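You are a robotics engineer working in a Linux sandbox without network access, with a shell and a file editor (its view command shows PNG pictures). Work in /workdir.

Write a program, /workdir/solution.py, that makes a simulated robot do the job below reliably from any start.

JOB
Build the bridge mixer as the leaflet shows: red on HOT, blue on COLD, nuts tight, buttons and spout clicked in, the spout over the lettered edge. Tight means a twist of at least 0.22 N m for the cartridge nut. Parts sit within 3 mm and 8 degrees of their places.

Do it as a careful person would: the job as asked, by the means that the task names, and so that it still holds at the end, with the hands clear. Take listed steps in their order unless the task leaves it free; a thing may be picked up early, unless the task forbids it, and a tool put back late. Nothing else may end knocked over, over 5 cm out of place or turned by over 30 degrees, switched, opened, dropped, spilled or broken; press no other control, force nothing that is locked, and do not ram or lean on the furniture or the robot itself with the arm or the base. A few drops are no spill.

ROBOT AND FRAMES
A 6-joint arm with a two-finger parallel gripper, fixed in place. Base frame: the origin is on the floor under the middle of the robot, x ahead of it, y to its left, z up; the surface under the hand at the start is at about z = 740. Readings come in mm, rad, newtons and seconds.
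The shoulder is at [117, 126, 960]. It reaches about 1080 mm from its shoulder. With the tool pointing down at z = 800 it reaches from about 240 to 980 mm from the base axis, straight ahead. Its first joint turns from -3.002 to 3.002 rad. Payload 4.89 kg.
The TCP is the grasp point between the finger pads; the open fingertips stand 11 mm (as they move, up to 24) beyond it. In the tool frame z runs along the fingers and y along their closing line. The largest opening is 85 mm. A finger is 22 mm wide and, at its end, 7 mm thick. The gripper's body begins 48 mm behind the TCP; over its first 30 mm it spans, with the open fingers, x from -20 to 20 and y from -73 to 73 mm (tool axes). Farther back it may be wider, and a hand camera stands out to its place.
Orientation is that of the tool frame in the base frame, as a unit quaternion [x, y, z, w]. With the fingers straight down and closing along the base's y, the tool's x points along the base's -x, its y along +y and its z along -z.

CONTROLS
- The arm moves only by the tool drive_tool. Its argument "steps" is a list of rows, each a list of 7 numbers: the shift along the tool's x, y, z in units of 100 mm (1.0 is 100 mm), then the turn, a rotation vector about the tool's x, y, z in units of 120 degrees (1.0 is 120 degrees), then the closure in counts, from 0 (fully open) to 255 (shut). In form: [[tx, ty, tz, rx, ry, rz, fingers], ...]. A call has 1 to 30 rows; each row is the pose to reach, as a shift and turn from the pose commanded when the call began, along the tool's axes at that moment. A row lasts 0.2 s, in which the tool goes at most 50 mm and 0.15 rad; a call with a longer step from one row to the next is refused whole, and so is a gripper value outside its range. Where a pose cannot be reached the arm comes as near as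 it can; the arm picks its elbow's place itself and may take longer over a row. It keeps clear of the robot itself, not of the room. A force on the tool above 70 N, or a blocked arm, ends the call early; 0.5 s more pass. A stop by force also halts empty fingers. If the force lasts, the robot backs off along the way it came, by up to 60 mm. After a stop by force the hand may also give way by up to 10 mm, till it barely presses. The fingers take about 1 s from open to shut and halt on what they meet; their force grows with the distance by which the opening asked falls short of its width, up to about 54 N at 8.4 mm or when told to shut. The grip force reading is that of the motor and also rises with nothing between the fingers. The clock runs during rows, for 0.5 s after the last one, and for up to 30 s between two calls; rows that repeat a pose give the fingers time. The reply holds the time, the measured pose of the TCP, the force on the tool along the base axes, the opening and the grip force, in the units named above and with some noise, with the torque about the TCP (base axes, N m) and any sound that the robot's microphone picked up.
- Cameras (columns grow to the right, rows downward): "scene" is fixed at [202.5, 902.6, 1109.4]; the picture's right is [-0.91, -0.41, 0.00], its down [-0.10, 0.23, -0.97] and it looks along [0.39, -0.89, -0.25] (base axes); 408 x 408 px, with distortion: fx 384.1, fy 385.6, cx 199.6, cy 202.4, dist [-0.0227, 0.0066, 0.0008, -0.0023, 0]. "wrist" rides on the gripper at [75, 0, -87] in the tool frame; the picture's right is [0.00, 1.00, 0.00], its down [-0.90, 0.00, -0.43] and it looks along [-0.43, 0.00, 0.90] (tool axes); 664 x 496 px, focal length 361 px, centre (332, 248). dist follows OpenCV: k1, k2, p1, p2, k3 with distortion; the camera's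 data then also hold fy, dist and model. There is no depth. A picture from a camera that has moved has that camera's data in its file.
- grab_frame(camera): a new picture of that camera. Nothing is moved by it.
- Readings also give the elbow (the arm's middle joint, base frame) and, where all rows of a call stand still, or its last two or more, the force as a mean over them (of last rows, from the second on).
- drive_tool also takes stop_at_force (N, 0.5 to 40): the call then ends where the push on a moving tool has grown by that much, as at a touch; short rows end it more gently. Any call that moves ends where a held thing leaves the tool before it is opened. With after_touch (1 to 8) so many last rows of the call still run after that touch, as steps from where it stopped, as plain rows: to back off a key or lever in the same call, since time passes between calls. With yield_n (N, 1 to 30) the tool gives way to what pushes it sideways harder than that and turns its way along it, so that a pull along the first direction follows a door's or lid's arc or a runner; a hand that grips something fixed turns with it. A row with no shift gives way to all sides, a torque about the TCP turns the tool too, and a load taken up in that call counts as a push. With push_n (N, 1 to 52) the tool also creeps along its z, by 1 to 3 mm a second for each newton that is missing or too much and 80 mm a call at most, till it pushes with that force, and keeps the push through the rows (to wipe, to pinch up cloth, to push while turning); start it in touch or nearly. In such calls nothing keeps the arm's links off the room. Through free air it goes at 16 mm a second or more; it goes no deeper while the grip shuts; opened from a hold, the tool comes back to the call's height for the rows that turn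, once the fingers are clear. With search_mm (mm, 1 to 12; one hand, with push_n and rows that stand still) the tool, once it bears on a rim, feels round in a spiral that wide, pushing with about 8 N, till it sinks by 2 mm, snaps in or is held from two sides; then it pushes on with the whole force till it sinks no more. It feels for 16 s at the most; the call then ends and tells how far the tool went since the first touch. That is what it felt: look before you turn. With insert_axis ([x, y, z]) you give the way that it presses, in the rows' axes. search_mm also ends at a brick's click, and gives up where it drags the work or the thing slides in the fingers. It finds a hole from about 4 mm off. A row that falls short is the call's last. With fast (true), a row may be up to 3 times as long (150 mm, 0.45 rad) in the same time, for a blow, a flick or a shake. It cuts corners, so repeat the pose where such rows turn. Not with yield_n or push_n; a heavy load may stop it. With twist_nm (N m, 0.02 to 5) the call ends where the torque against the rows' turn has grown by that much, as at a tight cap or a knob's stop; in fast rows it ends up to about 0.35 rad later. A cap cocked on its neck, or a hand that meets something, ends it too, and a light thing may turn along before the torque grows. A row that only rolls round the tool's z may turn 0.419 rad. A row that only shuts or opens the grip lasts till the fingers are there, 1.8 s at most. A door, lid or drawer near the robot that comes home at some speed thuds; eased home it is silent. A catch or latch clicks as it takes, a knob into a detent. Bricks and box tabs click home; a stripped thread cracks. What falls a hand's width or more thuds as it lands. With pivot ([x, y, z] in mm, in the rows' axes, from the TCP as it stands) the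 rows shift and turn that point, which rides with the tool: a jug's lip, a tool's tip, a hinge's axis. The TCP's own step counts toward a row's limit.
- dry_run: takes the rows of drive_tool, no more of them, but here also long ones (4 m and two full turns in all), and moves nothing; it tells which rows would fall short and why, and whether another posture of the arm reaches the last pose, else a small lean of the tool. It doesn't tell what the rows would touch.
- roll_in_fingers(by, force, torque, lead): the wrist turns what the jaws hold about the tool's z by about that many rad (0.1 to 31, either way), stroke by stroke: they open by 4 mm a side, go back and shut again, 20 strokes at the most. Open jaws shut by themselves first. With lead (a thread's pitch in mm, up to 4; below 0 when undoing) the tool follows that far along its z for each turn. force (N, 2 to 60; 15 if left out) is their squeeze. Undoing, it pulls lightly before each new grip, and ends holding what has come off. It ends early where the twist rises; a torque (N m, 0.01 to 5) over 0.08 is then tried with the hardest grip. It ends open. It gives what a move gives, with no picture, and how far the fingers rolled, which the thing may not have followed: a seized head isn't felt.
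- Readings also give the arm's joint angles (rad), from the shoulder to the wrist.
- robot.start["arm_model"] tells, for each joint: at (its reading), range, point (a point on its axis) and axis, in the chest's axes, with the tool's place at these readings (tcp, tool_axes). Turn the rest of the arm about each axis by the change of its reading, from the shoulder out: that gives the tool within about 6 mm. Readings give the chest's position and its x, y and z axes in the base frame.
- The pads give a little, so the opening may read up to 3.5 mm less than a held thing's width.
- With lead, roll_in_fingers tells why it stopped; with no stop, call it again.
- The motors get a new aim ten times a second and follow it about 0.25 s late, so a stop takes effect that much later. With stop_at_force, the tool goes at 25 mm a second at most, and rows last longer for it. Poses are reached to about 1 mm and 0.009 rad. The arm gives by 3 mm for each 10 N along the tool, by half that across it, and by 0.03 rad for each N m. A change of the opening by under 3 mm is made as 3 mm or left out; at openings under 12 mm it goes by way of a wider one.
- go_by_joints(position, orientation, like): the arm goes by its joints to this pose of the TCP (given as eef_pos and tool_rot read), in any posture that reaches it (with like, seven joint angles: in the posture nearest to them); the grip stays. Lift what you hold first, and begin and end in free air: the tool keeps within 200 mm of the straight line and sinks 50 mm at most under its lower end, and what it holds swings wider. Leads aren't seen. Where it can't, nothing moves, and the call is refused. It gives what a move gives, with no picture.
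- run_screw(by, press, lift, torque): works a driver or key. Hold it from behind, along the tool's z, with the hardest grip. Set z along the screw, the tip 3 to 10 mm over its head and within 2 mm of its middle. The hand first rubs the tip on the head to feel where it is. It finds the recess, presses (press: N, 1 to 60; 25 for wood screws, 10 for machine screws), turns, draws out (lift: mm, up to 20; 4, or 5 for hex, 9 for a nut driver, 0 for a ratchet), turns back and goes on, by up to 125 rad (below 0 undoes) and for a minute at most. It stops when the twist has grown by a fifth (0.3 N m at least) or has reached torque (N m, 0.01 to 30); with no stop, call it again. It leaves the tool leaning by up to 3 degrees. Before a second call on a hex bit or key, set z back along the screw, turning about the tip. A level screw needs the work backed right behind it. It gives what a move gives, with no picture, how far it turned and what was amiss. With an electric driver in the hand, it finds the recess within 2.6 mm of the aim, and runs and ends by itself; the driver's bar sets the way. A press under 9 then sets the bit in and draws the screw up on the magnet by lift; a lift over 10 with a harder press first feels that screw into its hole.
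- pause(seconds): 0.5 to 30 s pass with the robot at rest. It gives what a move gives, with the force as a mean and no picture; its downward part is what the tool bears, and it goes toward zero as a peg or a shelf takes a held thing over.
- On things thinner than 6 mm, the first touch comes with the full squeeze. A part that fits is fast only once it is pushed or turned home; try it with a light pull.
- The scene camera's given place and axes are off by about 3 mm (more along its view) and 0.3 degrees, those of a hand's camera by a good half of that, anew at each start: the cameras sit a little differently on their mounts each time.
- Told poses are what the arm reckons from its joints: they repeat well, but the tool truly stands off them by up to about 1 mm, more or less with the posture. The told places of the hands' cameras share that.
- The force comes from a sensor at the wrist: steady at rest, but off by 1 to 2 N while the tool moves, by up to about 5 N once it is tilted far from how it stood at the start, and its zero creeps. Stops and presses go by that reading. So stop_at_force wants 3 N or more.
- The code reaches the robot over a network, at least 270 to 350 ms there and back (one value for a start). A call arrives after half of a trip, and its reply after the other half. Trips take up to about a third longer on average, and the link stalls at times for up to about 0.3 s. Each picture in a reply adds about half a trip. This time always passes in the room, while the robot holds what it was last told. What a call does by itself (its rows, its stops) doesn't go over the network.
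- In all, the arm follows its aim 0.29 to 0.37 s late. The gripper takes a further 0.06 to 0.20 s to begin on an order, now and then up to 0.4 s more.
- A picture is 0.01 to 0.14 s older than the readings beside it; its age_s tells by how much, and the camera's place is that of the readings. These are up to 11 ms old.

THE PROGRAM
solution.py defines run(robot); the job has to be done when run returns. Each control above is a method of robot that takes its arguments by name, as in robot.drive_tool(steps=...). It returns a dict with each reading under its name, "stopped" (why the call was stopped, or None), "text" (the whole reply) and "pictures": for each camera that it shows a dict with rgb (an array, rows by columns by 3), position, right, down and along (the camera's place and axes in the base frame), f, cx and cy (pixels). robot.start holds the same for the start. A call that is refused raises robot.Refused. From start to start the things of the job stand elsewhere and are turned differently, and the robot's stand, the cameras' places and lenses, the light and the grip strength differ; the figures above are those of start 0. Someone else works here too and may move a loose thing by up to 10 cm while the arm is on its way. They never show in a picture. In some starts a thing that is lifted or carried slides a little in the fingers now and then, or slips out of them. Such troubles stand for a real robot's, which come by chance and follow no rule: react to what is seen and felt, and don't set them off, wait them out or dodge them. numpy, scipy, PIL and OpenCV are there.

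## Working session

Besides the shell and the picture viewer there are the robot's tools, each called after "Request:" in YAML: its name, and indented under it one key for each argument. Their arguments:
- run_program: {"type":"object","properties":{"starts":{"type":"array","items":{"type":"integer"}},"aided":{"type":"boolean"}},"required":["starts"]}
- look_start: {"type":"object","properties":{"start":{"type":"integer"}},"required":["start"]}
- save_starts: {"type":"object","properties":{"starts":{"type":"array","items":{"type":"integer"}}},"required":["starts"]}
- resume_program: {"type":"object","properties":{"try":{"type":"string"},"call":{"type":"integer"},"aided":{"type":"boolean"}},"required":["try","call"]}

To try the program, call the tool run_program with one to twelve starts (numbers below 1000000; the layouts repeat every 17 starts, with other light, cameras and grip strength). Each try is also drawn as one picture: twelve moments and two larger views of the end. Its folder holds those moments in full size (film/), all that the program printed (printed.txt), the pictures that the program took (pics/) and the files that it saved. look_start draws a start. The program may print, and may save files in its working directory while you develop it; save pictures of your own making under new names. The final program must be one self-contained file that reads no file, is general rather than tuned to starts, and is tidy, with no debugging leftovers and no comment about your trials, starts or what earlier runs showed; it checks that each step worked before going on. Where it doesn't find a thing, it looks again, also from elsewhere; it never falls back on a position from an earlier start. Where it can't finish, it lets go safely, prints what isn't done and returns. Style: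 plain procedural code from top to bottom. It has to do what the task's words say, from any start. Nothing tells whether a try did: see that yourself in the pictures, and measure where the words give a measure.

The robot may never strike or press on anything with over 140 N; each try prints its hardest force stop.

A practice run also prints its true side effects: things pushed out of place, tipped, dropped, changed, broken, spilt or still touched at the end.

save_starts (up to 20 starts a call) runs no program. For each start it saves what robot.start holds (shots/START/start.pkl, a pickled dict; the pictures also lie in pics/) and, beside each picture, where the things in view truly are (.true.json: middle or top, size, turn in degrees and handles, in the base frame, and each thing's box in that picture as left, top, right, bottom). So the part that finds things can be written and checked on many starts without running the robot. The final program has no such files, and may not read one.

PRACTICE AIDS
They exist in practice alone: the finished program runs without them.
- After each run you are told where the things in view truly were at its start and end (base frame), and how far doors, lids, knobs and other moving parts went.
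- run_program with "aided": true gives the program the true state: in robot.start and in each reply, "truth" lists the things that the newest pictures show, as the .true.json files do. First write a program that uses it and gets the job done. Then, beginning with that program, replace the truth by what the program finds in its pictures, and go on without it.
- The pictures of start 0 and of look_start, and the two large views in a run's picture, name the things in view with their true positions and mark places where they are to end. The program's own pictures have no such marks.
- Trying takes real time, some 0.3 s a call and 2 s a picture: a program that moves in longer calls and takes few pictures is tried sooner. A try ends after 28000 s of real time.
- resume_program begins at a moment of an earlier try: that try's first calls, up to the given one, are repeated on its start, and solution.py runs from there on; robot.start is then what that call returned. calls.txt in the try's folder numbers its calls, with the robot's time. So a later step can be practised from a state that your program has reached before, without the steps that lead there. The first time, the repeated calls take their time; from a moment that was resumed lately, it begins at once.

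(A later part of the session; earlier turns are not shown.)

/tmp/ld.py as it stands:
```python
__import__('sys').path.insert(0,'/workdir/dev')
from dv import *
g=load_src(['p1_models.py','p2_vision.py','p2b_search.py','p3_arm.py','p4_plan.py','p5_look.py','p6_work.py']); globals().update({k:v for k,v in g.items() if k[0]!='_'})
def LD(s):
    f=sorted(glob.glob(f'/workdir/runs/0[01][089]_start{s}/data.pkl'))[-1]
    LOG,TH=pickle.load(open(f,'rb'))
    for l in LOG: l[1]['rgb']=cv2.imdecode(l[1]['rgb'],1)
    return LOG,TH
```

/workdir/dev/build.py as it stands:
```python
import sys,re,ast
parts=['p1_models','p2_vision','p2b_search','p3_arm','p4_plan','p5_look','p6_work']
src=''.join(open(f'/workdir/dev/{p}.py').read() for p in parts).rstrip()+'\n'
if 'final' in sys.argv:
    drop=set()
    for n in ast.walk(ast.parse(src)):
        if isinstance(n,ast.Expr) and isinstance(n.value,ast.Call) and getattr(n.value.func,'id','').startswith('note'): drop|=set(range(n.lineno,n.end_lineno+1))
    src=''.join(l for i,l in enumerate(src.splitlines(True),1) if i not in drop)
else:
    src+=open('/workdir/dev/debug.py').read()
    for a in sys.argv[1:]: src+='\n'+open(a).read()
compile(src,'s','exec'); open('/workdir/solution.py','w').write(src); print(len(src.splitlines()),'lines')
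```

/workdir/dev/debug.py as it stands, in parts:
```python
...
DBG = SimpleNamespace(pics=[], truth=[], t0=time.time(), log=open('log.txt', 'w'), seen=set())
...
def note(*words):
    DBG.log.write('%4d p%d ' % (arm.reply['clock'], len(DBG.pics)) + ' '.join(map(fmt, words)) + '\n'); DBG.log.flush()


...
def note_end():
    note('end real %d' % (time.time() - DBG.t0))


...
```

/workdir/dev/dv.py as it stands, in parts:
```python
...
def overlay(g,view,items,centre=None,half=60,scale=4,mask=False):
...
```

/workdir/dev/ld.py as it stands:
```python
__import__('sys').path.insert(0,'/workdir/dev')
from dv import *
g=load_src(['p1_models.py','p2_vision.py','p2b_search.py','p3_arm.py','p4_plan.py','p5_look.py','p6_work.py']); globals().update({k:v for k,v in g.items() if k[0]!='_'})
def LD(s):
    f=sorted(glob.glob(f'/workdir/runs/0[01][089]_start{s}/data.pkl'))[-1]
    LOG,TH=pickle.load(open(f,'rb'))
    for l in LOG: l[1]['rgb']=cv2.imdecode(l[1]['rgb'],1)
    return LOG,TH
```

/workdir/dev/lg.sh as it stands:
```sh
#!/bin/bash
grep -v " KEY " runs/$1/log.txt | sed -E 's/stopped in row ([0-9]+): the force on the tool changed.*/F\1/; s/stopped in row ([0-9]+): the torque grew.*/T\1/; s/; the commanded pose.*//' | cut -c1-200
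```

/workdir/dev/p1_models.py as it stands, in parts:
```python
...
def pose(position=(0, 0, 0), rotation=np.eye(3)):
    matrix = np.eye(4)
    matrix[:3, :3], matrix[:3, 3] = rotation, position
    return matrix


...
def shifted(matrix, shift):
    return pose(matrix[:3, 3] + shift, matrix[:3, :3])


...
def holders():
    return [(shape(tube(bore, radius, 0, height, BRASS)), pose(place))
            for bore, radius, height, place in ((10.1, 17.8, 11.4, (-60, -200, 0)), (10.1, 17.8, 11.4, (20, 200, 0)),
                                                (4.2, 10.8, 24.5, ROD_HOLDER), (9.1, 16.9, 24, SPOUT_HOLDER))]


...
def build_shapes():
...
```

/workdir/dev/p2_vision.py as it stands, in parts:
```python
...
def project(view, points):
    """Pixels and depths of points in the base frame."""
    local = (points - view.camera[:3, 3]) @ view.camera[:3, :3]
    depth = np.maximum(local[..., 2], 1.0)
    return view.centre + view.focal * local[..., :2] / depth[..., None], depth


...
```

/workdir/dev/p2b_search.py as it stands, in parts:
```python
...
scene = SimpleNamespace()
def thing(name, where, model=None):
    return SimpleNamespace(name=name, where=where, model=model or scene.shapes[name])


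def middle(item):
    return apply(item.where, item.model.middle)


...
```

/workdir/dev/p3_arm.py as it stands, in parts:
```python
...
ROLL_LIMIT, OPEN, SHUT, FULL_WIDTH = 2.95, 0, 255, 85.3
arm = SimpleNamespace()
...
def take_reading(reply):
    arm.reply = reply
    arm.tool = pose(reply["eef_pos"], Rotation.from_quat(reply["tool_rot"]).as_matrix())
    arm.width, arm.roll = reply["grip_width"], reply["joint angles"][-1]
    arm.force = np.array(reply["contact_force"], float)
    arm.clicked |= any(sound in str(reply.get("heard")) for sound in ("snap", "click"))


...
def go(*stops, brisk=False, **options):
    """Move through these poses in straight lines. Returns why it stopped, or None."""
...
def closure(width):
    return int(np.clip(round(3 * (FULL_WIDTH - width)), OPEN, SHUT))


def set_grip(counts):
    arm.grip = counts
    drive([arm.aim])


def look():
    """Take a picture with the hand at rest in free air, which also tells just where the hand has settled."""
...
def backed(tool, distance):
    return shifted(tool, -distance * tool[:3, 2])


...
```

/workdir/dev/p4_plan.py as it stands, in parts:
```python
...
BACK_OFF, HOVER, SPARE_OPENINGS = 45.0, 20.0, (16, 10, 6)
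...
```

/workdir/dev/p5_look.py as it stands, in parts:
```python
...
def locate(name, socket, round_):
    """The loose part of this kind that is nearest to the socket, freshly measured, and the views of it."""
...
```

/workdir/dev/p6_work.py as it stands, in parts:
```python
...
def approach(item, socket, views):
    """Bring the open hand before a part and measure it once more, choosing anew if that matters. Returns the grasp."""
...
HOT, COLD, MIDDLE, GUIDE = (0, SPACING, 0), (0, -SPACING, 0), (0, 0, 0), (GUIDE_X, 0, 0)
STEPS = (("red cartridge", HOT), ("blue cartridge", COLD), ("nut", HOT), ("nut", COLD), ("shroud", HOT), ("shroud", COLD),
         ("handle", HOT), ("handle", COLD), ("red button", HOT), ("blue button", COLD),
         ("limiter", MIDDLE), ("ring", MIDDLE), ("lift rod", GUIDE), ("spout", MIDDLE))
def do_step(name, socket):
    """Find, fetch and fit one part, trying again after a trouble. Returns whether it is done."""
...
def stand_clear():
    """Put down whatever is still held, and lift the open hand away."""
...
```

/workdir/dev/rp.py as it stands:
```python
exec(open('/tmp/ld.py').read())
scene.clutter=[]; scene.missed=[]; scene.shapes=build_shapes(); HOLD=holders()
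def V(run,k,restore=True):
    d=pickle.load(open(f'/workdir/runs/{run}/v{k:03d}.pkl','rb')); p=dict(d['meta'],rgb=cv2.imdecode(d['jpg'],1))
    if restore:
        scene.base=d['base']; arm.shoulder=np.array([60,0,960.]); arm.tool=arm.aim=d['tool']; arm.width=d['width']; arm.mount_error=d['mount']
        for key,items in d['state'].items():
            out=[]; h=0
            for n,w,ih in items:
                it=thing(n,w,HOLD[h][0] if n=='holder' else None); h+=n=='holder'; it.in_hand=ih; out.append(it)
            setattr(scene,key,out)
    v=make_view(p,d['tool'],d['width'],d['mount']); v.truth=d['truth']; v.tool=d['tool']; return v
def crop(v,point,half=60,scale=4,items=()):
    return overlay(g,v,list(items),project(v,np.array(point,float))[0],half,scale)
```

```bash
cd /workdir; cat > dev/mkres.py <<'E'
# python3 dev/mkres.py <run dir> <picture no> <first step index> -> /tmp/res.py, prints the call number
import sys,pickle,base64
run,k,step=sys.argv[1],int(sys.argv[2]),int(sys.argv[3])
d=pickle.load(open(f'/workdir/runs/{run}/v{k:03d}.pkl','rb'))
blob=base64.b64encode(pickle.dumps({a:d[a] for a in ('width','mount','base','state')})).decode()
calls=[l.split() for l in open(f'/workdir/runs/{run}/calls.txt') if 'grab_frame' in l]
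open('/tmp/res.py','w').write(f'''
import base64
def restore(robot):
    d = pickle.loads(base64.b64decode("{blob}"))
    class R:
        def __getattr__(s, a): return getattr(robot, a)
    arm.robot, arm.grip, arm.mount_error, arm.clicked = robot, closure(d['width']), d['mount'], False
    arm.shoulder = np.array([117.0, 126.0, 960.0]) * 0 + {list(map(float,pickle.load(open('/workdir/shots/0/start.pkl','rb'))['arm_model']['point'][0]))} + np.array(robot.start.get('chest position', (0, 0, 960.1)))
    if 'eef_pos' in robot.start: take_reading(robot.start)
    else: take_reading(robot.pause(seconds=0.5))
    arm.aim = arm.tool
    vars(scene).update(shapes=build_shapes(), base=d['base'], clutter=[], missed=[])
    H = holders()
    for key, items in d['state'].items():
        out = []; h = 0
        for n, w, ih in items:
            it = thing(n, w, H[h][0] if n == 'holder' else None); h += n == 'holder'; it.in_hand = ih; it.grip_width = d['width']; it.taken_at = arm.tool; out.append(it)
        setattr(scene, key, out)
    if scene.held: arm.grip = SHUT
def run(robot):
    restore(robot)
    left = list(STEPS)[{step}:]
    while left and do_step(left[0][0], left[0][1]):
        note("===== done", left[0][0]); left.pop(0)
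    stand_clear(); print('left', left); note_end()
''')
print('call',calls[k-1][0])
E
python3 dev/mkres.py 016_start22 108 13; python3 - <<'E'
import pickle
d=pickle.load(open('/workdir/shots/0/start.pkl','rb')); print(d['arm_model']['point'][0], d['chest position'])
import glob
for f in sorted(glob.glob('/workdir/shots/*/start.pkl'))[:6]:
    d=pickle.load(open(f,'rb')); print(d['arm_model']['point'][0], d['chest position'], d['chest axes'])
E
cat > /tmp/x.py <<'E'
def run(robot):
    restore(robot)
    socket = scene.base @ pose(MIDDLE)
    item, views = locate('spout', socket, 1)
    grasp = approach(item, socket, views)
    tool = item.where @ grasp.tool
    go(backed(tool, BACK_OFF - 8), tool, stop_at_force=6)
    note('in', arm.force, np.array(arm.reply['torque'])*100)
    set_grip(SHUT)
    note('shut', arm.width, arm.force, np.array(arm.reply['torque'])*100, arm.tool[:3,3])
    for k in range(9):
        aim = shifted(arm.aim, 5 * Z)
        go(aim)
        note('up', k, arm.width, arm.force, np.array(arm.reply['torque'])*100, arm.tool[:3,3], arm.reply['stopped'])
        look(); arm.aim = aim
        note([(t['name'], t['centre'], t['tilt'], t['yaw']) for t in DBG.truth if 'swan' in t['name'] or 'board' in t['name']])
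    note_end()
E
python3 dev/build.py /tmp/res.py /tmp/x.py
```

```text
call 372
[60.0, 0.0, 0.0] [-0.1, -0.0, 960.1]
[60.0, 0.0, 0.0] [-0.1, -0.0, 960.1] [[1.0, 0.0004, 0.0], [-0.0004, 1.0, 0.0], [0.0, 0.0, 1.0]]
[60.0, 0.0, 0.0] [0.1, -0.1, 960.0] [[1.0, 0.0004, 0.0], [-0.0004, 1.0, 0.0], [0.0, 0.0, 1.0]]
[60.0, 0.0, 0.0] [0.0, -0.2, 960.2] [[1.0, 0.0, 0.0], [0.0, 1.0, 0.0], [0.0, 0.0, 1.0]]
[60.0, 0.0, 0.0] [0.0, -0.1, 960.1] [[1.0, 0.0004, 0.0], [-0.0004, 1.0, 0.0], [0.0, 0.0, 1.0]]
[60.0, 0.0, 0.0] [-0.1, -0.2, 960.0] [[1.0, 0.0004, 0.0], [-0.0004, 1.0, 0.0], [0.0, 0.0, 1.0]]
[60.0, 0.0, 0.0] [0.0, -0.1, 959.8] [[1.0, 0.0004, 0.0], [-0.0004, 1.0, 0.0], [0.0, 0.0, 1.0]]
1817 lines
```

Request:
resume_program:
  try: "016_start22"
  call: 372
  aided: true

```text
start 22: the program ran to its end; ended at 831 s after 26 calls; force stops 0; side effects: mixer spout is still touched; picture: runs/017_start22/film.png
truly, at the start (base frame, mm): red cartridge middle [596.0, -242.0, 753.0], turned -88.0 degrees; tap shroud middle [672.0, 350.0, 769.0], turned -166.0 degrees; cross handle middle [775.0, 448.0, 749.0], turned 135.0 degrees; blue cartridge middle [942.0, 242.0, 787.0], turned -40.0 degrees; tap shroud middle [785.0, -86.0, 769.0], turned 84.0 degrees; cross handle middle [896.0, -265.0, 757.0], turned -111.0 degrees; flow limiter middle [846.0, -183.0, 760.0], turned -18.0 degrees; spout ring middle [856.0, 391.0, 760.0], turned 87.0 degrees; lift rod middle [935.0, -115.0, 793.0], turned -90.0 degrees; cartridge nut middle [597.0, 202.0, 748.0], turned -106.0 degrees; red button middle [904.0, 124.0, 758.0], turned 136.0 degrees; cartridge nut middle [734.0, -268.0, 755.0], turned -149.0 degrees; blue button middle [932.0, 199.0, 758.0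], turned 6.0 degrees; swan-neck spout middle [938.0, 336.0, 819.0], turned 0.0 degrees; mixer base middle [760.0, 85.0, 789.0], turned -90.0 degrees; mixer board middle [810.0, 85.0, 758.0], turned -90.0 degrees
truly, at the end (base frame, mm): tap shroud middle [759.0, 163.0, 827.0], turned 180.0 degrees; cross handle middle [760.0, 164.0, 855.0], turned 90.0 degrees; tap shroud middle [759.0, 7.0, 827.0], turned -172.0 degrees; cross handle middle [760.0, 7.0, 855.0], turned -180.0 degrees; spout ring middle [760.0, 85.0, 818.0], turned 14.0 degrees; lift rod middle [795.0, 86.0, 816.0], turned -90.0 degrees; red button middle [760.0, 163.0, 871.0], turned 135.0 degrees; blue button middle [760.0, 7.0, 871.0], turned 3.0 degrees; swan-neck spout middle [938.0, 336.0, 864.0], turned 0.0 degrees; mixer leaflet middle [1090.0, 87.0, 873.0], turned -92.0 degrees; mixer board middle [810.0, 85.0, 758.0], turned -90.0 degrees; mixer base middle [760.0, 85.0, 789.0], turned -90.0 degrees
```

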